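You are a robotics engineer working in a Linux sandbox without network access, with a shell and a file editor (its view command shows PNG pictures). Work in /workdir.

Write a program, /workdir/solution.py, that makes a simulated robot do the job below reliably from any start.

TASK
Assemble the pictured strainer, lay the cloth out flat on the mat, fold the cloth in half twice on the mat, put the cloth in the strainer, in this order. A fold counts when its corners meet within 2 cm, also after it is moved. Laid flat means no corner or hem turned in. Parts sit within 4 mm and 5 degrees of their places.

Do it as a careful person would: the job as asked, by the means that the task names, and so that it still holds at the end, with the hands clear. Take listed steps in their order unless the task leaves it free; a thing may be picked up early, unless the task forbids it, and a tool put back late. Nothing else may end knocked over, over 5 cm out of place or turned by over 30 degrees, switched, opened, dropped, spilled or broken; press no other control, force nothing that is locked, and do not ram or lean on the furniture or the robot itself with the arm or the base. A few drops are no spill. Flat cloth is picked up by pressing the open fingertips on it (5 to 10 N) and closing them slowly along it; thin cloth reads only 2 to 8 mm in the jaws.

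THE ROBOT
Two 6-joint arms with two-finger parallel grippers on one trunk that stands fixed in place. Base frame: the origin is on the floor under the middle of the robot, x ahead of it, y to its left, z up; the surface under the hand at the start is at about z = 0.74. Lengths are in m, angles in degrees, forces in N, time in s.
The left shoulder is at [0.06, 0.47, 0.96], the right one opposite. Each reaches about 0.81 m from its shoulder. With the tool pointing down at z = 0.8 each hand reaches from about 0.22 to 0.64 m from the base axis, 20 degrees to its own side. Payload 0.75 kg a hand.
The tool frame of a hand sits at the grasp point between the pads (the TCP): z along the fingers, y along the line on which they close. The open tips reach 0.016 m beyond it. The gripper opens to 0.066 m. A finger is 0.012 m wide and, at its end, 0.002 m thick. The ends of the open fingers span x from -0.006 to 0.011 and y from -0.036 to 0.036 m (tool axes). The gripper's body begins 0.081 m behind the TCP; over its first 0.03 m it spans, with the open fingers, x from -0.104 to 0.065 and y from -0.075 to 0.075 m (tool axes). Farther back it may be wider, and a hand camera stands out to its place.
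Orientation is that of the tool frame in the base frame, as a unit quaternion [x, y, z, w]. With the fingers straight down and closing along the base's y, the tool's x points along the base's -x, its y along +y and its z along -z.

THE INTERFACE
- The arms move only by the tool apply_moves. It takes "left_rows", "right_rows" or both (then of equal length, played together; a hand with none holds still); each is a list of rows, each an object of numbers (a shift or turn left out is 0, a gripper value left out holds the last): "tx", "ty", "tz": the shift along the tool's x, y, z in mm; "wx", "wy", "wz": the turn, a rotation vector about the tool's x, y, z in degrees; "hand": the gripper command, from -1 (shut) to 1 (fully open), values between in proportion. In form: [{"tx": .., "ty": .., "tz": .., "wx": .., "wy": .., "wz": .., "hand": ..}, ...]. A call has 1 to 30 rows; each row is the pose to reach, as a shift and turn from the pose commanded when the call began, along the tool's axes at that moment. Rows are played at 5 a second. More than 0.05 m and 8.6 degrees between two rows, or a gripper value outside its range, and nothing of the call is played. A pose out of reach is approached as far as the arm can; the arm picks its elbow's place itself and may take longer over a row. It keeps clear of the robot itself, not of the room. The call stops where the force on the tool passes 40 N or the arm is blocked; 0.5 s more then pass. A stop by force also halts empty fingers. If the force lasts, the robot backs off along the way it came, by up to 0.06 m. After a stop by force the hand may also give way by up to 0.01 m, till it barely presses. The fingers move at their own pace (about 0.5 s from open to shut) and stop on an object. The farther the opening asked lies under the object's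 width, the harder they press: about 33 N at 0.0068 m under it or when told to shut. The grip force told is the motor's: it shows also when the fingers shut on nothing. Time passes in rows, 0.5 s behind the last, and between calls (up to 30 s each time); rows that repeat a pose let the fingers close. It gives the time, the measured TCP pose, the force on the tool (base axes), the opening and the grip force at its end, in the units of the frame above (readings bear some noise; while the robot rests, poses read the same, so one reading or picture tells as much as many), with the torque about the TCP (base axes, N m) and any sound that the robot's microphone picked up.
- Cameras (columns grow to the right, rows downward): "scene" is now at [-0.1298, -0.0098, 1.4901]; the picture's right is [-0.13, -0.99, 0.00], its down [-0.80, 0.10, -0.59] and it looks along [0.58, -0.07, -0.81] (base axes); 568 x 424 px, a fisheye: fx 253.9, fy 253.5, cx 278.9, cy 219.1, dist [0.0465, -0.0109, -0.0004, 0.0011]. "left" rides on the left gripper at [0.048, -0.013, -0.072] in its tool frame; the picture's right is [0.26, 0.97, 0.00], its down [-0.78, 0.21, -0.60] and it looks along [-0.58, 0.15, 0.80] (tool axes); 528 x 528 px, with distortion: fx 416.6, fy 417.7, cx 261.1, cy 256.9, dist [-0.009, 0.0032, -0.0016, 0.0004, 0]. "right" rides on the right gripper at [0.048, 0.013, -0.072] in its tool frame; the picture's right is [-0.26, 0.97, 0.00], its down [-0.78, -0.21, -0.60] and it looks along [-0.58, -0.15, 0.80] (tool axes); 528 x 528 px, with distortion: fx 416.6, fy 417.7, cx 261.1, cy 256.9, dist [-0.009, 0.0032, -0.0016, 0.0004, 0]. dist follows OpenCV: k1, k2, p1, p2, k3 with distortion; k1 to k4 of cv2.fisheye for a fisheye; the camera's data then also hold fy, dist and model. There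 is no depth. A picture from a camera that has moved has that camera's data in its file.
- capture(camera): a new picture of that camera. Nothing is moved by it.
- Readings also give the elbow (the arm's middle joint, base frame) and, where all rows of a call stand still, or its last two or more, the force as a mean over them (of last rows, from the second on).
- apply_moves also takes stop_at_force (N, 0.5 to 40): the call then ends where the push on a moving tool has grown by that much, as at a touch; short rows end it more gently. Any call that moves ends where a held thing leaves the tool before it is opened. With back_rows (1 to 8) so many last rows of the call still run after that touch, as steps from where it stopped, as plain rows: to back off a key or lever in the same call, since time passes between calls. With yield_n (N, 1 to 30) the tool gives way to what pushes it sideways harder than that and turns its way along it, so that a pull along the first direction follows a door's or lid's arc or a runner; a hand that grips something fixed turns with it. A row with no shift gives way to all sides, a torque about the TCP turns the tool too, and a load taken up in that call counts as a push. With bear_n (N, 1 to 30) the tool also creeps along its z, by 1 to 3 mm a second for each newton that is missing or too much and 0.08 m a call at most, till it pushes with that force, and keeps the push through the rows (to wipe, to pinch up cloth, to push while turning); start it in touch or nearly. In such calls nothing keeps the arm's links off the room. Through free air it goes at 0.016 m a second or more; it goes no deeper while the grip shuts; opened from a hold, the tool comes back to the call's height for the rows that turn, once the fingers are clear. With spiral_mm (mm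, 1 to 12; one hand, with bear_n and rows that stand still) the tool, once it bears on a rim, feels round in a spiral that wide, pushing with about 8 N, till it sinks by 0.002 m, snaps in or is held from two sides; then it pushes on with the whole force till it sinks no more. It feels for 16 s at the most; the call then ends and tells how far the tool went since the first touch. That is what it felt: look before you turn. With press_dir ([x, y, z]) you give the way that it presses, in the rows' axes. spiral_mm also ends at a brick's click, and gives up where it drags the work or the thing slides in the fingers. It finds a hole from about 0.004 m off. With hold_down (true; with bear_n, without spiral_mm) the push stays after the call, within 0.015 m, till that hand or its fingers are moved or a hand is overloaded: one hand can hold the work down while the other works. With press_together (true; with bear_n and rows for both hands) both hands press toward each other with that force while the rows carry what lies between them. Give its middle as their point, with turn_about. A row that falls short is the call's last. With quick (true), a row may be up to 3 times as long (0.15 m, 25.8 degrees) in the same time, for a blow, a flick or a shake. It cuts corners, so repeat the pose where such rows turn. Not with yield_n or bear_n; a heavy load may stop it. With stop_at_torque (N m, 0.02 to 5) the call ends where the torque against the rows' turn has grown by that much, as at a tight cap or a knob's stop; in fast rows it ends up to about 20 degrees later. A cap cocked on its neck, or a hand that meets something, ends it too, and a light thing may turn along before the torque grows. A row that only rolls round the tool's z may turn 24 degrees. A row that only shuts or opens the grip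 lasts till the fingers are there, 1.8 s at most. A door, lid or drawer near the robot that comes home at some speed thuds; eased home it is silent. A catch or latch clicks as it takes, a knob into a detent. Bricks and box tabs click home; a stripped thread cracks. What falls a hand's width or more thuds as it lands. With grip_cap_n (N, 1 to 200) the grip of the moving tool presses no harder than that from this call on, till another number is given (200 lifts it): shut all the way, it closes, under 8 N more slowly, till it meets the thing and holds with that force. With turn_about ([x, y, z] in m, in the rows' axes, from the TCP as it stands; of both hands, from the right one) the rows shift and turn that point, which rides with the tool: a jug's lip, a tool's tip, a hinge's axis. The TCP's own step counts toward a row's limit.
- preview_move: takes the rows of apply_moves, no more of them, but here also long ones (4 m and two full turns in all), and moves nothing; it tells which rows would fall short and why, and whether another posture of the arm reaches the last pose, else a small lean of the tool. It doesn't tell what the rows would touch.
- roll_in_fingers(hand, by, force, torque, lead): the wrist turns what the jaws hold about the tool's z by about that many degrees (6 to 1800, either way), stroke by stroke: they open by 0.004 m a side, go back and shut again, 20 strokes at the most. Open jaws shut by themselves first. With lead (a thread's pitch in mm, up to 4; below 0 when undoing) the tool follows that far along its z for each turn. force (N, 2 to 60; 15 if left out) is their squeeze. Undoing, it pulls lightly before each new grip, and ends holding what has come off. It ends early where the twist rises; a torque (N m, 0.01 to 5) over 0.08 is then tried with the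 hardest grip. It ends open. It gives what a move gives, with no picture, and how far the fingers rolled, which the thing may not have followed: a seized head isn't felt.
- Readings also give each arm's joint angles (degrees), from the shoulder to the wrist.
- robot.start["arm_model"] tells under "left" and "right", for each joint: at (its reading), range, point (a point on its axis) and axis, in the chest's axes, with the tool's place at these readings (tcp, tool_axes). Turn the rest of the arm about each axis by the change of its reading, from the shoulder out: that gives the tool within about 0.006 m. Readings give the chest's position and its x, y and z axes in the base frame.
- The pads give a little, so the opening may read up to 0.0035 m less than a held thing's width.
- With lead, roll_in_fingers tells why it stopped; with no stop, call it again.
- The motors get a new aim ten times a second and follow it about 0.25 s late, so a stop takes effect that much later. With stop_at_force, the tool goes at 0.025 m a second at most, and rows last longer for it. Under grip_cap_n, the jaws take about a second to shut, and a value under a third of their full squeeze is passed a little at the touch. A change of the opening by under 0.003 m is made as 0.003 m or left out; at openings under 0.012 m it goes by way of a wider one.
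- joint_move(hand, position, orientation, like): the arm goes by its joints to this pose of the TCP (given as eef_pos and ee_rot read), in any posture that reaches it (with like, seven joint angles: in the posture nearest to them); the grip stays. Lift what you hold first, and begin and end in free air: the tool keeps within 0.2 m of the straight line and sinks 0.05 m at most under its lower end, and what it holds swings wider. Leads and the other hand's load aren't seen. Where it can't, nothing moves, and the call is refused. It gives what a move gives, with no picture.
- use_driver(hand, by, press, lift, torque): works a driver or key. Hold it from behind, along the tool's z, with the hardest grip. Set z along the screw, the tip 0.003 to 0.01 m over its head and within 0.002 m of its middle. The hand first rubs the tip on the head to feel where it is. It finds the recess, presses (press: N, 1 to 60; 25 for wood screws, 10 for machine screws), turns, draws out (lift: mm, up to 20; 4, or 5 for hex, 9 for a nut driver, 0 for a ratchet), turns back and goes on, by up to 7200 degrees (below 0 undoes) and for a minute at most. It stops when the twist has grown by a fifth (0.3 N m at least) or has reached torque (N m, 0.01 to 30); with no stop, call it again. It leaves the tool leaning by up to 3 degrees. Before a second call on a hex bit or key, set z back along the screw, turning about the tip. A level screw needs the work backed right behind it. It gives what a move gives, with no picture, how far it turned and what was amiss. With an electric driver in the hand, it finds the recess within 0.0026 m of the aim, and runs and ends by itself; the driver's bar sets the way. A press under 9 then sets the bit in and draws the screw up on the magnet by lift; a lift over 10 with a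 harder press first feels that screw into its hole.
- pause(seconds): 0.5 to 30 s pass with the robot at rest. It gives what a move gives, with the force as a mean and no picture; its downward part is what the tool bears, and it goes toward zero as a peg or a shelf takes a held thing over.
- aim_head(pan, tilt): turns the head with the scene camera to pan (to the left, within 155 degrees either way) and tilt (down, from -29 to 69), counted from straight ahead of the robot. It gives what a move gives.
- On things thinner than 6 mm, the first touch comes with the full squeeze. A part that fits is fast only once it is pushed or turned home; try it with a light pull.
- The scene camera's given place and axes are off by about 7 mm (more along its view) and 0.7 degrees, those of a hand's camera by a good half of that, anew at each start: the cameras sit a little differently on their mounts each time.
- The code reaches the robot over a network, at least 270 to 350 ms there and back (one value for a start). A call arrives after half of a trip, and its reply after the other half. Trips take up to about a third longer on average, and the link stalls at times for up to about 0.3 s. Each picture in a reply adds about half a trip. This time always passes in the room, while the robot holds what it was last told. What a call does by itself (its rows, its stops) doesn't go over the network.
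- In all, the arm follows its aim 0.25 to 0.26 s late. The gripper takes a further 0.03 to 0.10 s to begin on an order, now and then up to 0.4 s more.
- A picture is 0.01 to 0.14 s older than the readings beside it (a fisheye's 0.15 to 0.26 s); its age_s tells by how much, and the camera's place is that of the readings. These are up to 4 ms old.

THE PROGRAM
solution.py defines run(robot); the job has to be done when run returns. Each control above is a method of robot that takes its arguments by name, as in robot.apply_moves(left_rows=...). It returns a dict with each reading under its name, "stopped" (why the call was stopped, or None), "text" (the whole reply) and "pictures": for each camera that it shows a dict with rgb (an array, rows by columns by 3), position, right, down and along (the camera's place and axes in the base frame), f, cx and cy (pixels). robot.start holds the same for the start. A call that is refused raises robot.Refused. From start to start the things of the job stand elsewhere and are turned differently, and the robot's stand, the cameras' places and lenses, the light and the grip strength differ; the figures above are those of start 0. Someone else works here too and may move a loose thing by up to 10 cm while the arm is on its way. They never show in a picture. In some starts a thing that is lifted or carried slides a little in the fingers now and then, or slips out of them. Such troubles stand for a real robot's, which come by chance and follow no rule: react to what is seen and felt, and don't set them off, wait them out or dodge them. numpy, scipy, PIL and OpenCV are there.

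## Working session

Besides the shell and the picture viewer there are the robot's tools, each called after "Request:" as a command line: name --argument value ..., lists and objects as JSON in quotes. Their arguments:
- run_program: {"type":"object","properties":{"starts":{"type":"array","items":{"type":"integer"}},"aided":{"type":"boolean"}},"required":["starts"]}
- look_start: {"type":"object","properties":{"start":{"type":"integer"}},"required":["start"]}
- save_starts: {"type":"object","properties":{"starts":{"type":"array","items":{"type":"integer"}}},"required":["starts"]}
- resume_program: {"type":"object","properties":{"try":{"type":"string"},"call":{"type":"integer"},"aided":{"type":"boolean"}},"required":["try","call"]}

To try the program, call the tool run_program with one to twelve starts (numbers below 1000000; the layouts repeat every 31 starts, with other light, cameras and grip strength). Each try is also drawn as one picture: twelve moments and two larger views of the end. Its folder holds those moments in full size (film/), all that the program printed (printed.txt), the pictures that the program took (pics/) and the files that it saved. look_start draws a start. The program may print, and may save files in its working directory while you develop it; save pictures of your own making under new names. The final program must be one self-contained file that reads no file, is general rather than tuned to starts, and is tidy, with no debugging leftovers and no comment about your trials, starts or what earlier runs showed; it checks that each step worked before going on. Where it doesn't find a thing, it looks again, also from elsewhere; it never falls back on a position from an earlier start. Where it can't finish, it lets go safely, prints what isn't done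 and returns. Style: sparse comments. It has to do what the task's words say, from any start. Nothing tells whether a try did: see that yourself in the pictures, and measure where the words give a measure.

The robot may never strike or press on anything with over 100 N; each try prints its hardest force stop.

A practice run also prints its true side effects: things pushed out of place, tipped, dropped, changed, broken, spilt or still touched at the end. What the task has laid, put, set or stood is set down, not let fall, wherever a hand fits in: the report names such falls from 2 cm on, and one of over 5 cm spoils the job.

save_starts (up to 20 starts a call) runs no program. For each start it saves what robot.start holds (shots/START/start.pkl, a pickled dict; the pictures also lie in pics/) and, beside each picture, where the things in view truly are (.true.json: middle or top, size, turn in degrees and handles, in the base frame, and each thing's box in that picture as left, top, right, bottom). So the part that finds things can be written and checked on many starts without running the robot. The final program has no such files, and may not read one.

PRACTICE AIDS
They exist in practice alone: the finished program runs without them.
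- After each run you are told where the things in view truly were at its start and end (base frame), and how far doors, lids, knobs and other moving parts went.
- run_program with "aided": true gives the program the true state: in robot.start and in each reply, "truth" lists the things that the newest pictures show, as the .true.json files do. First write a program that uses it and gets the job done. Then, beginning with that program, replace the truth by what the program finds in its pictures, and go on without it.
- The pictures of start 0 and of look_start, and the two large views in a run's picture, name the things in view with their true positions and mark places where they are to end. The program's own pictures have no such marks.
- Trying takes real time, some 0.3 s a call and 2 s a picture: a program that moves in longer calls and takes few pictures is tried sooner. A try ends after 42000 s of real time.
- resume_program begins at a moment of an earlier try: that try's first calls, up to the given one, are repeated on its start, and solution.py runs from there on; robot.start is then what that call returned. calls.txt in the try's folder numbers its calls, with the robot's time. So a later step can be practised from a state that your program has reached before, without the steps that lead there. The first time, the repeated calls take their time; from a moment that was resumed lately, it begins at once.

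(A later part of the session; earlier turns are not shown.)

```bash
cd /workdir && cat src/70_cloth.py
```

```text
# ---------------------------------------------------------------- handling the cloth

PRESS = 6.0
EMPTY = 0.0007
FIRM = 0.0014
LEANS = np.array([np.zeros(3)] + [toward(way) * size for size in range(4, 62, 4) for way in range(0, 360, 30)])
# The open fingertips close along a heading and meet at the spot, while the hand slides that way by so much.
# Slack is how far the heading may be changed; another try is made so much farther along it.
# With edge, it is the lower corner of a leaning fingertip that comes to the spot.
Pinch = collections.namedtuple('Pinch', 'spot closing opening slide scoop slack creep press edge gap lean', defaults=(0, 0, 0, 0, PRESS, 0, 0, 0))


def upright(T):
    """A tool's lean, as a rotation vector in degrees, and its orientation without it."""
    lean = unit(np.cross(T[:3, 2], UP)) * np.degrees(np.arccos(min(1, -T[2, 2])))
    return lean, turn(-np.radians(lean)) @ T[:3, :3]


def pairings(options):
    """Choices of one (cost, poses...) for each arm in which the arms keep apart: their costs and first poses, cheapest first."""
    for choice in sorted(itertools.product(*options.values()), key=lambda c: sum(option[0] for option in c)):
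        poses = {arm: option[1] for arm, option in zip(options, choice)}
        if len(choice) == 1 or (all(hand_gap(A, B) > 0.011 for A, B in zip(choice[0][1:], choice[1][1:]))
                                and arm_gap({arm: arm.reach(T, margin=-3) for arm, T in poses.items()}) > 0.008):
            yield sum(option[0] for option in choice), poses


def together(options):
    return next(pairings(options), (np.inf, None))


class Handling:
    """Looking at, pinching, carrying and releasing cloth with one hand or both."""

    def __init__(self, rig, mat, sieve):
        self.rig, self.mat, self.sieve = rig, mat, sieve
        self.middle = mat[:3, 3]
        self.tilt = dict.fromkeys(rig.arms, 0)
        dish = sieve @ inverse(SIEVE_SEAT)
        self.obstacles = [(DISH, dish), (SIEVE, sieve)] + [(RAIL, dish @ seat) for seat in RAIL_SEATS]

    def ground(self, p):
        if square_distance(self.sieve, p) < 0.101:
            return self.sieve[2, 3] + MESH_HEIGHT
        return MAT_TOP if square_distance(self.mat, p) < MAT_HALF else TABLE

    def crowding(self, T):
        """A cost for a hand close to the strainer, the table or what stands behind the mat; infinite if too close."""
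        body = apply(T, HAND.points)
        low = body[body[:, 2] < 0.85]
        room = body[body[:, 0] > 0.22, 2].min(initial=1) - MAT_TOP + 0.005
        if len(low):
            room = min([room] + [shape.distance(S, low) for shape, S in self.obstacles])
        behind = body[body[:, 1] < self.middle[1] + 0.3] - self.middle
        beyond = (behind[:, 0] - MAT_HALF - 0.15 * behind[:, 2]).max(initial=0)
        return np.inf if room < 0.003 else 100 * (max(0, 0.012 - room) + beyond)

    # ------------------------------------------------------------ looking

    def viewpoints(self, arm, centre, radius, shares=(1, 0.6, 0.2)):
        """Costs and poses from which the hand camera sees a circle on the table, steeply and whole."""
        marks = centre + np.array([toward(way) * radius * size for way in range(0, 360, 30) for size in (0.6, 1)])
        found = []
        for share, lean, row in itertools.product(shares, range(-18, 31, 6), (-0.2, -0.1, 0)):
            T = arm.viewpoint(centre, tool_down(arm.bearing(centre) * share + 70 * min(share, 0), lean), 0.12 + 1.7 * radius, row)
            if T[2, 3] > SAFE_HEIGHT + 0.05 and arm.reach(T, margin=4) is not None:
                own = apply(inverse(T @ arm.mount), marks)
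                seen = View.sample(~arm.fingers, own[:, :2] / own[:, 2:] * arm.lens[0] + arm.lens[1])
                found.append((lean / 20 + 10 * (1 - seen.mean()) + self.crowding(T), T))
        return sorted(found, key=lambda option: option[0])[:20]

    def look(self, centre, radius=0.19):
        """Two pictures of the cloth's place: one from each free hand, or both from the hand that gets there."""
        centre = at(centre, self.ground(centre))
        options = {arm: self.viewpoints(arm, centre, radius) for arm in self.rig.arms if arm not in self.rig.holding}
        options = {arm: found for arm, found in options.items() if found}
        if len(options) == 2 and abs(centre[1]) < 0.2 and together(options)[1]:
            self.rig.go(together(options)[1])
            return Sight([self.rig.look(arm) for arm in options], centre)
        views = []
        for arm in sorted(options, key=lambda arm: options[arm][0][0] - arm.side * centre[1] * 10)[:1]:
            for found in (options[arm], [] if self.rig.holding else self.viewpoints(arm, centre, radius, (-arm.side, arm.side * 0.01 - 0.8))):
                for _, T in found[:1]:
                    self.rig.go({arm: T})
                    views.append(self.rig.look(arm))
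        if not views:
            raise Failed('no hand camera gets to see the cloth')
        return Sight(views, centre)

    def find(self, guess=None, radius=0.19):
        """A sight of the whole cloth."""
        def places():
            if guess is not None:
                yield guess
            self.rig.park()
            yield from cloth_places(self.rig.look())
            yield from (self.middle + [dx, dy, 0] for dx, dy in ((0.08, 0.33), (0, 0), (-0.05, -0.325), (0, 0.55)))

        for place in places():
            with contextlib.suppress(Failed):
                sight = self.look(place, radius)
                if sight.found and not sight.whole:
                    sight = self.look(sight.middle, 0.22)
                if sight.found:
                    return sight
        raise Failed('the cloth was not found')

    # ------------------------------------------------------------ planning

    def grips(self, arm, pinch, flip):
        """Costs and tool poses for the pinch, with the hand camera on one side of the closing line."""
        found = []
        for swerve, lean in itertools.product(np.arange(-pinch.slack, pinch.slack + 1, 15), [pinch.lean] if pinch.lean else range(-44, 45, 4)):
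            closing = pinch.closing + swerve
            R = turn(np.cross(toward(closing), UP) * np.radians(pinch.scoop)) @ tool_down(closing + flip, lean)
            height = self.ground(pinch.spot) + 0.006 * abs(R[2, 0]) + pinch.opening / 2 * abs(R[2, 1])
            aside = R[:, 0] * np.clip(R[2, 0] / 0.2, -1, 1) * 0.005 * pinch.edge
            end = pose(at(pinch.spot + aside, height) - R[:, 2] * TIP, R)
            T = shifted(end, -toward(pinch.closing) * pinch.slide)
            if all(arm.reach(S, margin=2) is not None for S in (T, backed(T, 0.016 if pinch.lean else 0.05), end)):
                cost = abs(swerve) / 15 + abs(lean) / 20 + abs(wrap(closing + flip - arm.bearing(pinch.spot))) / 120 + self.crowding(T)
                found += [(cost, T, end)] * bool(cost < np.inf and self.crowding(end) < np.inf)
        return found

    def holds(self, arm, point, before, swing, lean):
        """Costs and poses with the fingertips at point that follow the pose before, turned by swing and leaned as wanted."""
        tilt = turn([0, -np.radians(self.tilt[arm]), 0])
        leaned, R = upright(before @ pose(np.zeros(3), tilt.T))
        roll = arm.reach(before, margin=-3)[5]
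        twists = (0, 9, -9) if abs(roll) > 2.6 else (0,)
        costs = norm(LEANS - lean) / 10 + (norm(LEANS - leaned) / 12) ** 2
        for i, twist in itertools.product(np.argsort(costs), twists):
            S = turn(np.radians(LEANS[i])) @ spin(swing + twist) @ R @ tilt
            T = pose(point - S[:, 2] * TIP, S)
            joints = arm.reach(T, margin=2)
            if joints is not None and abs(joints[5] - roll) < 2.8 and self.crowding(T) < 2:
                yield costs[i] + abs(twist) / 10, T, nudged(before, difference(T, before) / 2)

    def plan(self, poses, routes, turns=None, lean=0):
        """Cost and poses that take the fingertips through the routes, turning them about the vertical by so many degrees."""
        begin = {arm: arm.reach(T, margin=-3) for arm, T in poses.items()}
        if any(q is None for q in begin.values()):
            return np.inf, None
        total, legs = 0, []
        for i in range(len(next(iter(routes.values())))):
            for count in (1, 20, 90):
                cost, leg = together({arm: list(itertools.islice(self.holds(
                    arm, np.array(routes[arm][i], float), T, np.diff(turns[arm], prepend=0)[i] if turns else 0, lean), count))
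                    for arm, T in poses.items()})
                if leg:
                    break
            else:
                dbg('no leg', i, [routes[arm][i] for arm in routes]) if os.environ.get('LEGS') else None  # DBG
                return np.inf, None
            total, poses, legs = total + cost, leg, legs + [leg]
        try:
            self.rig.lines({arm: [leg[arm] for leg in legs] for arm in poses}, 0.03, begin)
        except Failed:
            return np.inf, None
        return total / len(legs), legs

    def choose(self, pinches, routes=None, turns=None):
        """The cost and the poses of the best way to make the pinches and then follow the routes."""
        options = {(arm, flip): self.grips(arm, pinch, flip) for arm, pinch in pinches.items() for flip in (90, -90)}
        best = np.inf, None
        for flips in itertools.product((90, -90), repeat=len(pinches)):
            for cost, poses in itertools.islice(pairings({arm: options[arm, flip] for arm, flip in zip(pinches, flips)}), 0, 12, 4):
                if cost < best[0] and self.way_up(poses):
                    cost += self.plan(poses, routes, turns)[0] if routes else 0
                    best = min(best, (cost, poses), key=lambda b: b[0])
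                    if cost < np.inf:
                        break
        return best

    # ------------------------------------------------------------ touching

    def way_up(self, poses, sweep=np.zeros(3)):
        """Routes that take the hands from these poses, after a level sweep, up to a safe height."""
        routes = {}
        for arm, T in poses.items():
            p, back = tips(T) + sweep, at(-T[:3, 2], 0) * (not self.tilt[arm])
            routes[arm] = [p, p + back * 0.02 + UP * 0.035, at(p + back * 0.06, max(SAFE_HEIGHT, p[2] + 0.06))][0 if sweep.any() else 1:]
        legs = self.plan(poses, routes)[1]
        return legs and {arm: [leg[arm] for leg in legs] for arm in poses}

    def pinch(self, pinches, poses, least=FIRM, tries=3, most=FULL_OPEN):
        """Come down on the cloth and pinch it; a hand that gets too little tries again, wider. True if every hand holds some.

        A pleat that reads thicker than most is low and blunt, and its inner layers would slip out: it is gathered once more.
        """
        rig, arms = self.rig, list(poses)
        if len(arms) + len(rig.holding) == 1:
            rig.park(rig.other(arms[0]))
        above = self.way_up(poses)
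        rig.go({arm: above[arm][-1] for arm in arms}, {arm: pinches[arm].opening for arm in arms})
        rig.follow({arm: [above[arm][0], backed(T, 0.016)] for arm, T in poses.items()}, 0.025)
        rig.holding += arms
        for left in reversed(range(tries)):
            if rig.stopped or not self.gather(pinches, poses):
                return False
            if max(arm.width for arm in arms) > most:
                wider, most = -0.012, FULL_OPEN
            else:
                wider, arms = 0.012, [arm for arm in arms if arm.width < least]
            if not arms or not left:
                break
            pinches = {arm: pinches[arm]._replace(spot=pinches[arm].spot + toward(pinches[arm].closing) * pinches[arm].creep,
                                                  opening=min(pinches[arm].opening + wider, FULL_OPEN)) for arm in arms}
            poses = {arm: shifted(poses[arm], toward(pinches[arm].closing) * pinches[arm].creep) for arm in arms}
            rig.follow({arm: [shifted(arm.tool(arm.goal), UP * 0.004)] for arm in arms}, widths=dict.fromkeys(arms, 0.02))
            rig.follow({arm: [backed(T, 0.016)] for arm, T in poses.items()}, 0.008, widths={arm: pinches[arm].opening for arm in arms})
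        return self.has_cloth()

    def smooth(self, strokes, height):
        """Stroke outward over a corner with each shut hand, at that height, press it down and draw it on by the stroke's slide."""
        rig, poses = self.rig, self.choose(strokes)[1]
        begin = poses and {arm: shifted(T, UP * height - toward(strokes[arm].closing) * 0.03) for arm, T in poses.items()}
        above = begin and self.way_up(begin)
        dbg('smooth', bool(above), [(arm.name, s.slide) for arm, s in strokes.items()])  # DBG
        if not above:
            return False
        if len(poses) == 1:
            rig.park(rig.other(*poses))
        rig.go({arm: above[arm][-1] for arm in poses}, 0.0)
        rig.follow({arm: [above[arm][0], T] for arm, T in begin.items()}, 0.02)
        rig.follow({arm: [shifted(T, UP * height)] for arm, T in poses.items()}, 0.008)
        dbg_cloth('skimmed', self); dbg([mm(tips(arm.tool()) - strokes[arm].spot) for arm in poses])  # DBG
        self.gather(strokes, poses)
        dbg_cloth('drawn', self)  # DBG
        self.withdraw(list(poses))
        dbg_cloth('smoothed', self)  # DBG
        return True

    def gather(self, pinches, poses):
        """Press the open fingertips down and close them slowly."""
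        rig, arms = self.rig, list(poses)
        rig.settle(arms, 0.002, 1, 2)
        if not rig.follow({arm: [shifted(T, -UP * 0.001)] for arm, T in poses.items()}, 0.006):
            return False
        rig.play({arm: [arm.goal] * 2 for arm in arms}, None, {arm: np.outer([0.5, 1], -pinches[arm].press * UP) for arm in arms})
        dbg('pressed', [(arm.name, mm(difference(arm.tool(), T)), last_force(arm), np.round(T[:3, 0], 1), int(norm(upright(T)[0]))) for arm, T in poses.items()])  # DBG
        shares = np.linspace(0, 1, 6)[1:]
        slides = {arm: at(toward(pinches[arm].closing) * pinches[arm].slide, -pinches[arm].opening / 2 * abs(T[2, 1])) for arm, T in poses.items()}
        routes = {arm: [shifted(T, slides[arm] * s) for s in shares] for arm, T in poses.items()}
        done = rig.play(rig.lines(routes, 0.05), {arm: pinches[arm].opening * (1 - shares) + pinches[arm].gap * shares for arm in arms},
                        {arm: toward(pinches[arm].closing) * 50 * pinches[arm].slide - pinches[arm].press * UP for arm in arms})
        dbg('pinched', [(arm.name, arm.width, mm(difference(arm.tool(), routes[arm][-1]))[:3]) for arm in arms], [round(pinches[arm].opening * 1000) for arm in arms])  # DBG
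        return done

    def has_cloth(self):
        return not self.rig.stopped and all(arm.width > EMPTY for arm in self.rig.holding)

    def held_at(self):
        return {arm: tips(arm.tool(arm.goal)) for arm in self.rig.holding}

    def carry(self, routes, turns=None, step=0.025, lean=0):
        """Take the fingertips through the routes. True if the cloth is still held at the end."""
        legs = self.plan({arm: arm.tool(arm.goal) for arm in routes}, routes, turns, lean)[1]
        if legs is None:
            raise Failed('the hands do not reach the cloth\'s place')
        self.rig.follow({arm: [leg[arm] for leg in legs] for arm in routes}, step)
        return self.has_cloth()

    def release(self, way=np.zeros(3), opening=0.03, sweep=0.0, lift=0.0):
        """Open while the hands move along way, which unrolls the pinched hem, and rise."""
        rig = self.rig
        arms, rig.holding = rig.holding, []
        shares = np.linspace(0, 1, 4)[1:]
        poses = {arm: arm.tool(arm.goal) for arm in arms}
        legs = self.plan(poses, {arm: [tips(T) + way * opening / 2 + UP * lift] for arm, T in poses.items()})[1] or [poses]
        routes = {arm: [nudged(T, difference(legs[0][arm], T) * s) for s in shares] for arm, T in poses.items()}
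        paths = rig.lines(routes, 0.05)
        rig.play(paths, {arm: np.linspace(0, opening, len(path) + 1)[1:] for arm, path in paths.items()})
        dbg_cloth('opened', self, DBG.get('pairs'))  # DBG
        self.withdraw(arms, way * sweep)

    def withdraw(self, arms, sweep=np.zeros(3)):
        poses = {arm: arm.tool(arm.goal) for arm in arms}
        straight = {arm: [shifted(T, UP * 0.1)] for arm, T in poses.items()}
        self.rig.follow(self.way_up(poses, sweep) or self.way_up(poses) or straight, 0.018)

    def put_down(self):
        """Lower whatever the hands still hold, and let go."""
        points = self.held_at()
        with contextlib.suppress(Failed):
            if max(p[2] for p in points.values()) > MAT_TOP + 0.03:
                low = {arm: np.clip(at(p, 0), self.middle + [-0.12, -0.12, 0.02], self.middle + [0.1, 0.35, 0.02]) for arm, p in points.items()}
                self.carry({arm: [at(low[arm], p[2]), low[arm]] for arm, p in points.items()})
        self.release()
```

```bash
cd /workdir && cat src/75_steps.py
```

```text
# ---------------------------------------------------------------- spreading, folding and stowing the cloth

VARIANT = dict(hem=0, hem_release='low', near=1, margin=0.002, two_opening=0.044, hem_opening=0.04, touch=0.005, two_release='sweep', bias=0.001, stow='tip', stow_opening=0.055, spring=0.007, way=-135)  # DBG
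RELEASES = dict(leave=(0, dict(opening=0.04, sweep=0.0)), sweep=(30, dict(opening=0.016, sweep=0.028, lift=0.005)), wide=(0, dict(opening=0.06)), plain=(0, dict(opening=0.03)), back=(-25, dict(opening=0.03)), ahead=(30, dict(opening=0.03)), low=(0, dict(opening=0.04, lift=-0.007)))  # DBG
# Where the fingertips meet, along the hem and inward from a corner, and their opening (mm).
STYLES = [(14, 11, 32), (14, 16, 40)]
PLEAT = 0.015
AWAY = toward(0)


def landing(end, way, length, drag=0.04):
    """A way for the fingertips that lays hanging cloth down so that it trails behind them."""
    s = np.linspace(0, 1, 8)[:, None]
    path = end - way * (length + drag) * (1 - s) + UP * (length - 0.004) * (1 - 0.25 * s - 0.75 * s ** 2.5)
    return [path[0] + UP * 0.03, *path]


def part(routes, first, end=None):
    return {arm: route[first:end] for arm, route in routes.items()}


class Laundry(Handling):
    def __init__(self, rig, mat, sieve):
        super().__init__(rig, mat, sieve)
        # The flat cloth's place: on the mat, and as far as it allows in both arms' reach.
        self.place = self.middle + [-0.025, np.clip(-0.4 * self.middle[1], -0.025, 0.01), 0]
        # For the second fold both hands take the strip by that end which lies nearer to the robot's middle.
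        self.side = 1 if self.middle[1] > -0.02 else -1
        self.slant = -self.side * 30 * (self.side * self.middle[1] < 0.03)
        self.strip = self.middle + ([-0.04, self.side * 0.018, 0] if self.slant else
                                    [-0.075, np.clip(self.side * 0.1 - self.middle[1], -0.025, 0.028), 0])

    def on_mat(self, points, margin=0.0):
        return square_distance(self.mat, points).max() < MAT_HALF - margin

    def over_edge(self, end, length, low):
        """A landing that draws the hanging cloth up over the table's near edge, which unrolls its hem."""
        marks = (0.02, length + 0.04), (-0.08, length + 0.025), (-0.08, low), (0.01, low)
        return [at([self.middle[0] - MAT_HALF + x, end[1]], TABLE + z) for x, z in marks] + [end]

    def lay(self, routes, way, style, turns=None):
        """Follow the routes down to the mat and let go there."""
        lean, options = RELEASES[style]
        if not self.carry(routes, turns, step=0.018, lean=np.cross(-way, UP) * lean):
            return False
        dbg_cloth('laid', self, DBG.get('pairs')); dbg([(arm.name, int(norm(upright(arm.tool())[0])), mm(tips(arm.tool()) - routes[arm][-1])) for arm in routes], dbg_widths(self))  # DBG
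        self.release(way * ('sweep' in options), **options)
        return True

    # ------------------------------------------------------------ spreading

    def take_corner(self, sight, skip):
        """Pinch a corner of the outline, with the left hand if it gets there. Returns the arm that holds it."""
        corners = sight.corners[skip:] + sight.corners[:skip]
        for arm, corner in itertools.product(self.rig.arms, corners):
            pinches = {arm: Pinch(corner.place + corner.inward * 0.015, heading(corner.inward) + 90, 0.042, slack=45)}
            cost, poses = self.choose(pinches)
            if cost < 8:
                dbg('CORNER', arm.name, corner.place, corner.doubt, 'off', dbg_off(self, corner.place), cost)  # DBG
                return arm if self.pinch(pinches, poses, tries=2) else None
        raise Failed('no corner of the cloth is in reach')

    def hang(self, arm, point, roll):
        """Lift the held cloth clear of the table and bring it to point, with the wrist at that angle."""
        T = arm.tool(arm.goal)
        here, inward = tips(T), unit(at(point - tips(T), 0))
        swing = arm.bearing(point) + roll - arm.bearing(here) - wrap(heading(-upright(T)[1][:, 0]) - arm.bearing(here))
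        self.rig.park(self.rig.other(arm))
        return self.carry({arm: [here + inward * 0.03 + UP * 0.11, at(here + inward * 0.11, 1.09), point]}, {arm: np.array([0, 0.6, 1]) * swing})

    def second_pinches(self, sight, held):
        """Costs and pinches for the right hand: on a corner next to the held one, or on a hem by the farthest."""
        farthest = norm(sight.outline - held).max()
        for corner in sight.corners:
            distance = norm(corner.place - held)
            if distance > max(farthest - 0.015, SIDE):
                for hem in sight.legs(corner):
                    length = min(norm(hem - corner.place), 0.11)
                    spot = corner.place + unit(hem - corner.place) * max(length - 0.02, 0.02)
                    inward = sight.inward(spot, 0.015)
                    yield (corner.doubt + abs(corner.angle - 90) / 30 + 3 - 30 * length,
                           Pinch(spot + inward * 0.011, heading(inward), 0.032, slack=30, creep=0.006))
            elif distance > 0.19:
                yield 2 * corner.doubt - 1, self.corner_pinch(corner, unit(held - corner.place))[0]

    def trail(self):
        """The left hand draws the hanging cloth down along the mat. Returns the right hand's pinch on it."""
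        rig, start = self.rig, np.array([0.42, min(self.middle[1], -0.01), 1.13])
        end = at(start + [0, 0.36, 0], MAT_TOP + 0.02)
        for roll, limit in ((-30, 4), (60, 5), (15, np.inf)):
            if not self.hang(rig.left, start, roll):
                return None
            rig.rest(1)
            if not self.carry({rig.left: [start + [0, 0.02, -0.04], end]}, step=0.02):
                return None
            sight = self.look(end - [0.02, 0.26, 0], 0.17)
            dbg_cloth('kite', self)  # DBG
            for cost, pinch in sorted(self.second_pinches(sight, end), key=lambda option: option[0]) if sight.found else []:
                dbg('tip', cost, pinch.spot[:2], 'off', dbg_off(self, pinch.spot), norm(pinch.spot - end))  # DBG
                poses = cost < limit and self.choose({rig.right: pinch})[1]
                if poses:
                    return {rig.right: pinch}, poses
                if cost > limit:
                    break
        return None

    def open_out(self, sight, skip):
        """Hang the cloth from a corner, take it with the other hand as well, and lay it out."""
        rig, arm = self.rig, self.take_corner(sight, skip)
        if arm is rig.right:
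            if self.hang(arm, np.array([0.36, self.middle[1] - 0.06, 1.1]), 0):
                self.carry({arm: [at([0.34, 0.13], MAT_TOP + 0.02)]}, step=0.02)
            return False
        second = arm and self.trail()
        if not second or not self.pinch(*second, tries=2):
            return False
        points = self.held_at()
        width = norm(points[rig.left] - points[rig.right]) - 0.01
        return self.through({arm: p + UP * 0.05 for arm, p in points.items()}) and self.lay_out(self.stretch(width), 0.02, False, 'sweep')

    def line(self, middle, width):
        return {arm: middle + [0, arm.side * width / 2, 0] for arm in self.rig.arms}

    def through(self, *stages, step=0.025):
        return self.carry({arm: [stage[arm] for stage in stages] for arm in stages[0]}, step=step)

    def stretch(self, width):
        """Part the hands over the mat till the cloth just holds them back; returns how far apart they are then, or None if it is lost."""
        rig, high, lags = self.rig, at([0.45, self.place[1] + 0.015], 1.01), []
        for wanted in np.arange(width - 0.012, 0.4, 0.012):
            if not self.through(self.line(high, wanted), step=0.025):
                return None
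            width = tips(rig.left.tool())[1] - tips(rig.right.tool())[1]
            dbg('stretching', wanted, width, dbg_widths(self))  # DBG
            lags.append(wanted - width)
            if len(lags) > 2 and lags[-1] > min(np.min(lags[1:]), 0.003) + 0.0045:
                break
        dbg('stretched', 0.0, width, dbg_widths(self)); dbg_cloth('taut', self)  # DBG
        return width - 0.002

    def laying_path(self, width, gathered, away):
        length = min(SIDE - gathered, SIDE ** 2 / (width + 0.025))
        end = self.place + [0, max(0, self.middle[1] - 0.145 + width / 2 - self.place[1]), 0.008]
        ahead = AWAY * (SIDE / 2 - gathered)
        return self.over_edge(end + ahead, SIDE - gathered, SIDE - gathered - 0.035) if away else landing(end - ahead, -AWAY, length)

    def lay_out(self, width, gathered, away, style):
        """Lay the cloth that hangs between the hands down, away from the robot or toward it."""
        if width is None:
            return False
        first, *path = [self.line(p, width) for p in self.laying_path(width, gathered, away)]
        if not self.through(first):
            return False
        self.rig.rest(0.8)
        dbg_cloth('curtain', self); dbg(dbg_widths(self))  # DBG
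        return self.lay({arm: [stage[arm] for stage in path] for arm in self.rig.arms}, AWAY if away else -AWAY, style)

    @staticmethod
    def corner_pinch(corner, along, straight=False):
        """A pinch across that hem of the corner which runs most nearly along the given way; also the hem's direction."""
        inset, depth, opening = np.array(STYLES[VARIANT['hem']]) / 1000
        side = np.sign(np.cross(along, corner.inward)[2]) or 1
        hem = along if straight else spin(-45 * side) @ corner.inward
        inward = spin(90 * side) @ hem
        return Pinch(corner.place + hem * inset + inward * depth, heading(inward), opening, slack=45, creep=0.006), hem

    def pair_job(self, sight, a, b):
        """Pinches at the corners a (left hand) and b, and the way from there to the mat."""
        rig, along, straight = self.rig, unit(b.place - a.place), sight.off_hem(a, b) < 0.04
        inset, depth, opening = np.array(STYLES[VARIANT['hem']]) / 1000
        (left, left_hem), (right, right_hem) = self.corner_pinch(a, along, straight), self.corner_pinch(b, -along, straight)
        pinches, middle, apart = {rig.left: left, rig.right: right}, (left.spot + right.spot) / 2, left.spot - right.spot
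        swing, width = wrap(90 - heading(apart)), np.clip(norm(b.place - a.place), 0.262, 0.272) - 2 * inset + 0.003
        inward = unit(sight.points.mean(0) - middle)
        near = (spin(swing) @ inward)[0] > 0
        away = not near or VARIANT['near']
        path = self.laying_path(width, depth + opening / 2, away)
        lifts = [middle + inward * 0.01 + UP * 0.04, at(middle + inward * 0.04, 0.87), at(middle * 0.6 + path[0] * 0.4, 0.96),
                 at(middle * 0.3 + path[0] * 0.7, 1.02)]
        shares = np.array([0, 0, 0.5] + [1] * (len(path) + 1))
        slack = max(min(norm(apart), width) - 0.017, 0.15)
        widths = [norm(apart) - 0.004] + [slack] * 3 + [width] * len(path)
        routes = {arm: [p + spin(swing * s) @ unit(apart) * arm.side * w / 2 for p, s, w in zip(lifts + path, shares, widths)] for arm in rig.arms}
        turns = {arm: (swing + wrap(heading(-apart) - heading(hem))) * shares for arm, hem in zip(rig.arms, (left_hem, -right_hem))}
        cost, poses = self.choose(pinches, routes, turns)
        return cost + abs(swing) / 60 + 3 * near, pinches, poses, routes, turns, width if straight else None, slack, away, near

    def lay_by_corners(self, sight, pairs):
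        """Lift the cloth by two corners and lay it on the mat."""
        best = np.inf,
        for doubt, a, b in pairs:
            for pair in ((a, b), (b, a)):
                if doubt + 1 < best[0] and pair[0].place[1] > pair[1].place[1] - 0.08:
                    job = self.pair_job(sight, *pair)
                    dbg('hem', doubt, job[0], [dbg_off(self, c.place) for c in pair], [dbg_ids(self, c.place)[0] for c in pair], job[5] is not None)  # DBG
                    best = min(best, (doubt + job[0] / 3,) + job[1:], key=lambda b: b[0])
        if best[0] == np.inf:
            raise Failed('no two corners of the cloth are in reach')
        _, pinches, poses, routes, turns, width, slack, away, near = best
        dbg('chosen', 'near' if near else 'far', 'away' if away else 'toward')  # DBG
        if not (self.pinch(pinches, poses) and self.carry(part(routes, 0, 1)) and self.carry(part(routes, 1, 4), part(turns, 1, 4))):
            return False
        _, depth, opening = np.array(STYLES[VARIANT['hem']]) / 1000
        return self.lay_out(width or self.stretch(slack + 0.01), depth + opening / 2, away, 'plain' if near else VARIANT['hem_release'])

    def lies_flat(self, sight):
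        if sight.area < 0.93:
            return False
        corners, sides, stray = sight.rectangle()
        dbg('flat?', sight.area, mm(sides[:3]), mm(sides[3:]), stray, [dbg_off(self, p) for p in corners], corners.mean(0) - self.place, heading(corners[3] + corners[2] - corners[0] - corners[1]))  # DBG
        return sides.min() > 0.256 and stray < 0.012 and self.on_mat(corners, -0.008)

    def spread(self, sight=None):
        """Lay the cloth flat on the mat; returns the sight of it."""
        pair_tries = misses = 0
        for _ in range(14):
            sight = sight or self.find()
            DBG['pairs'] = None; dbg_cloth('STATE', self); dbg_time()  # DBG
            if self.lies_flat(sight) and False or dbg_flat(self):
                return sight
            pairs = [pair for pair in sight.pairs() if pair[0] < (9 if sight.area > 0.7 else 7)][:3]
            by_pair = pairs and sight.area > 0.33 and abs(sight.middle[1]) < 0.25 and pair_tries < (6 if sight.area > 0.7 else 2)
            try:
                if by_pair:
                    pair_tries += 1
                    VARIANT.update(hem=(pair_tries - 1) // 2 % 2); dbg('HEM', VARIANT['hem'], VARIANT['hem_release'])  # DBG
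                    done = self.lay_by_corners(sight, pairs)
                else:
                    pair_tries = 0
                    done = self.open_out(sight, misses % 3)
                    misses = 0 if done else misses + 1
            except Failed as trouble:
                dbg('TROUBLE', trouble)  # DBG
                pair_tries, done = 6 if by_pair else 0, False
            dbg('STEP', 'hem' if by_pair else 'corner', done, dbg_widths(self))  # DBG
            if self.rig.holding:
                self.put_down()
            sight = self.find(self.place if done else sight.middle)
        raise Failed('the cloth could not be laid flat')

    # ------------------------------------------------------------ folding

    def hang_job(self, pinches, path, way, swing=0.0):
        """Cost, poses, routes and turns for lifting the pinched cloth and laying it along the path, turned by swing."""
        middle = np.mean([pinch.spot for pinch in pinches.values()], 0)
        lifts = [middle + UP * 0.04, *np.linspace(at(middle, path[0][2]), path[0], 4)]
        swings = np.broadcast_to(swing, len(path))
        swings = np.r_[np.array([0, 0, 1 / 3, 2 / 3]) * swings[0], swings]
        routes = {arm: [p + spin(s) @ (pinch.spot - middle) for p, s in zip(lifts + path[1:], swings)] for arm, pinch in pinches.items()}
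        turns = dict.fromkeys(pinches, swings)
        cost, poses = self.choose(pinches, routes, turns)
        return cost + abs(swings[-1]) / 90, pinches, poses, routes, turns, way

    def fold(self, job, release, **firmness):
        cost, pinches, poses, routes, turns, way = job
        if cost == np.inf:
            raise Failed('the hands do not reach across the cloth')
        dbg('fold plan', cost, [(arm.name, p.spot[:2], int(turns[arm][-1])) for arm, p in pinches.items()], heading(way))  # DBG
        crease = np.mean([p.spot for p in pinches.values()], 0); DBG['pairs'] = dbg_pairs(self, crease, list(pinches.values())[0].closing)  # DBG
        if not self.pinch(pinches, poses, **firmness):
            return False
        dbg_cloth('gathered', self, DBG['pairs'])  # DBG
        if not (self.carry(part(routes, 0, 2), step=0.018) and self.carry(part(routes, 2, 5), part(turns, 2, 5), step=0.018)):
            return False
        self.rig.rest(0.8)
        dbg_cloth('lifted', self, DBG['pairs']); dbg(dbg_widths(self), [tips(arm.tool()) for arm in pinches]); self.rig.look()  # DBG
        return self.lay(part(routes, 5), way, release, {arm: t[5:] - t[4] for arm, t in turns.items()})

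    def halve(self, pinches, length, release):
        """Lift the cloth by a pleat in each hand, so that both halves hang, and lay it down with the fold away from the robot."""
        along = pinches[self.rig.left].spot - pinches[self.rig.right].spot
        way = toward(self.slant)
        end = self.folded + way * (SIDE / 4 - PLEAT) + UP * 0.009
        middle = end - way * 0.07 + UP * 0.034
        path = self.over_edge(middle, SIDE / 2 - PLEAT, length) + [end]
        swings = wrap(90 - heading(along)) + self.slant * np.array([0, 0, 0, 0, 1, 1])
        return self.fold(self.hang_job(pinches, path, way, swings), release)

    def fold_once(self, sight):
        """The upper half is left a little shorter, so that the second fold can be lifted by the lower layer."""
        quad = sight.rectangle()[0]
        ends = (quad[0] + quad[3]) / 2, (quad[1] + quad[2]) / 2
        along = unit(ends[0] - ends[1])
        self.folded = self.strip
        return self.halve({arm: Pinch(end - along * arm.side * 0.025 + spin(90) @ along * VARIANT['margin'], heading(along) + 90, 0.04)
                           for arm, end in zip(self.rig.arms, ends)}, 0.085, 'sweep')

    def fold_again(self, sight):
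        quad = sight.quad()
        self.folded = at([self.strip[0], max(0.01, self.middle[1] - 0.08)], MAT_TOP)
        hem, crease = (quad[0] + quad[1]) / 2, (quad[2] + quad[3]) / 2
        across = unit(crease - hem)
        bias = spin(90 * self.side) @ across * VARIANT['bias']
        pinches = [Pinch(crease - across * 0.017 + bias, heading(across) + 90, VARIANT['two_opening']),
                   Pinch(hem + across * VARIANT['touch'] + bias, heading(across) + 90, VARIANT['hem_opening'], edge=1)]
        return self.halve(dict(zip(self.rig.arms, pinches[::self.side])), 0.075, VARIANT['two_release'])

    def square_up(self, sight, corners):
        """Press the corners of a diagonal down, and stretch it if it is the shorter one."""
        quad = sight.quad()
        lengths = norm(quad[:2] - quad[2:])
        near, far = sight.rectangle()[0][[corners, corners + 2]]
        short = (lengths[1 - corners] - lengths[corners]) / 2
        pull, outward = short + VARIANT['spring'] if short > 0.003 else 0, unit(near - far)
        dbg('diagonal', corners, short, pull)  # DBG
        strokes = [Pinch(near + outward * (pull - 0.016), heading(outward), 0, pull, slack=90, press=4),
                   Pinch(far + outward * 0.016, heading(-outward), 0, slack=90, press=5)]
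        return self.smooth(dict(zip(self.rig.arms, strokes[::-1] if corners else strokes)), 0.008)

    def pat(self, sight):
        """Press the stack of corners down."""
        quad = sight.quad()
        corner = quad[1 if self.side > 0 else 0]
        outward = unit(corner - quad.mean(0))
        return self.smooth({self.rig.right: Pinch(corner - outward * 0.022, heading(outward), 0, slack=90, press=5)}, 0.012)

    # ------------------------------------------------------------ stowing

    def stow(self, sight, place, corner):
        """Take the folded cloth by its closed corner, and lay it into the sieve."""
        quad, way, opening = sight.quad(), toward(VARIANT['way']), VARIANT['stow_opening']
        outward = unit(quad[corner] - quad.mean(0))
        reach = 0.095
        if VARIANT['stow'] == 'mid':  # DBG
            outward = unit((quad[corner] + quad[VARIANT['other']]) / 2 - quad.mean(0)); reach = 0.067  # DBG
        edge = quad.mean(0) + outward * ((sight.outline - quad.mean(0)) @ outward).max()
        inset = opening - 0.01
        pinch = Pinch(edge - outward * inset, heading(-outward), opening, slide=opening / 2, scoop=6)
        first, *path = landing(place + way * (reach - inset) + UP * 0.009, way, 2 * reach - inset)
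        dbg('stow', place)  # DBG
        arm = self.rig.left if outward[1] > 0 and place[2] < 0.76 else self.rig.right
        job = self.hang_job({arm: pinch}, [first + UP * 0.025] + path, way, wrap(heading(way) - heading(outward)))
        return self.fold(job, 'leave', least=0.003)
```

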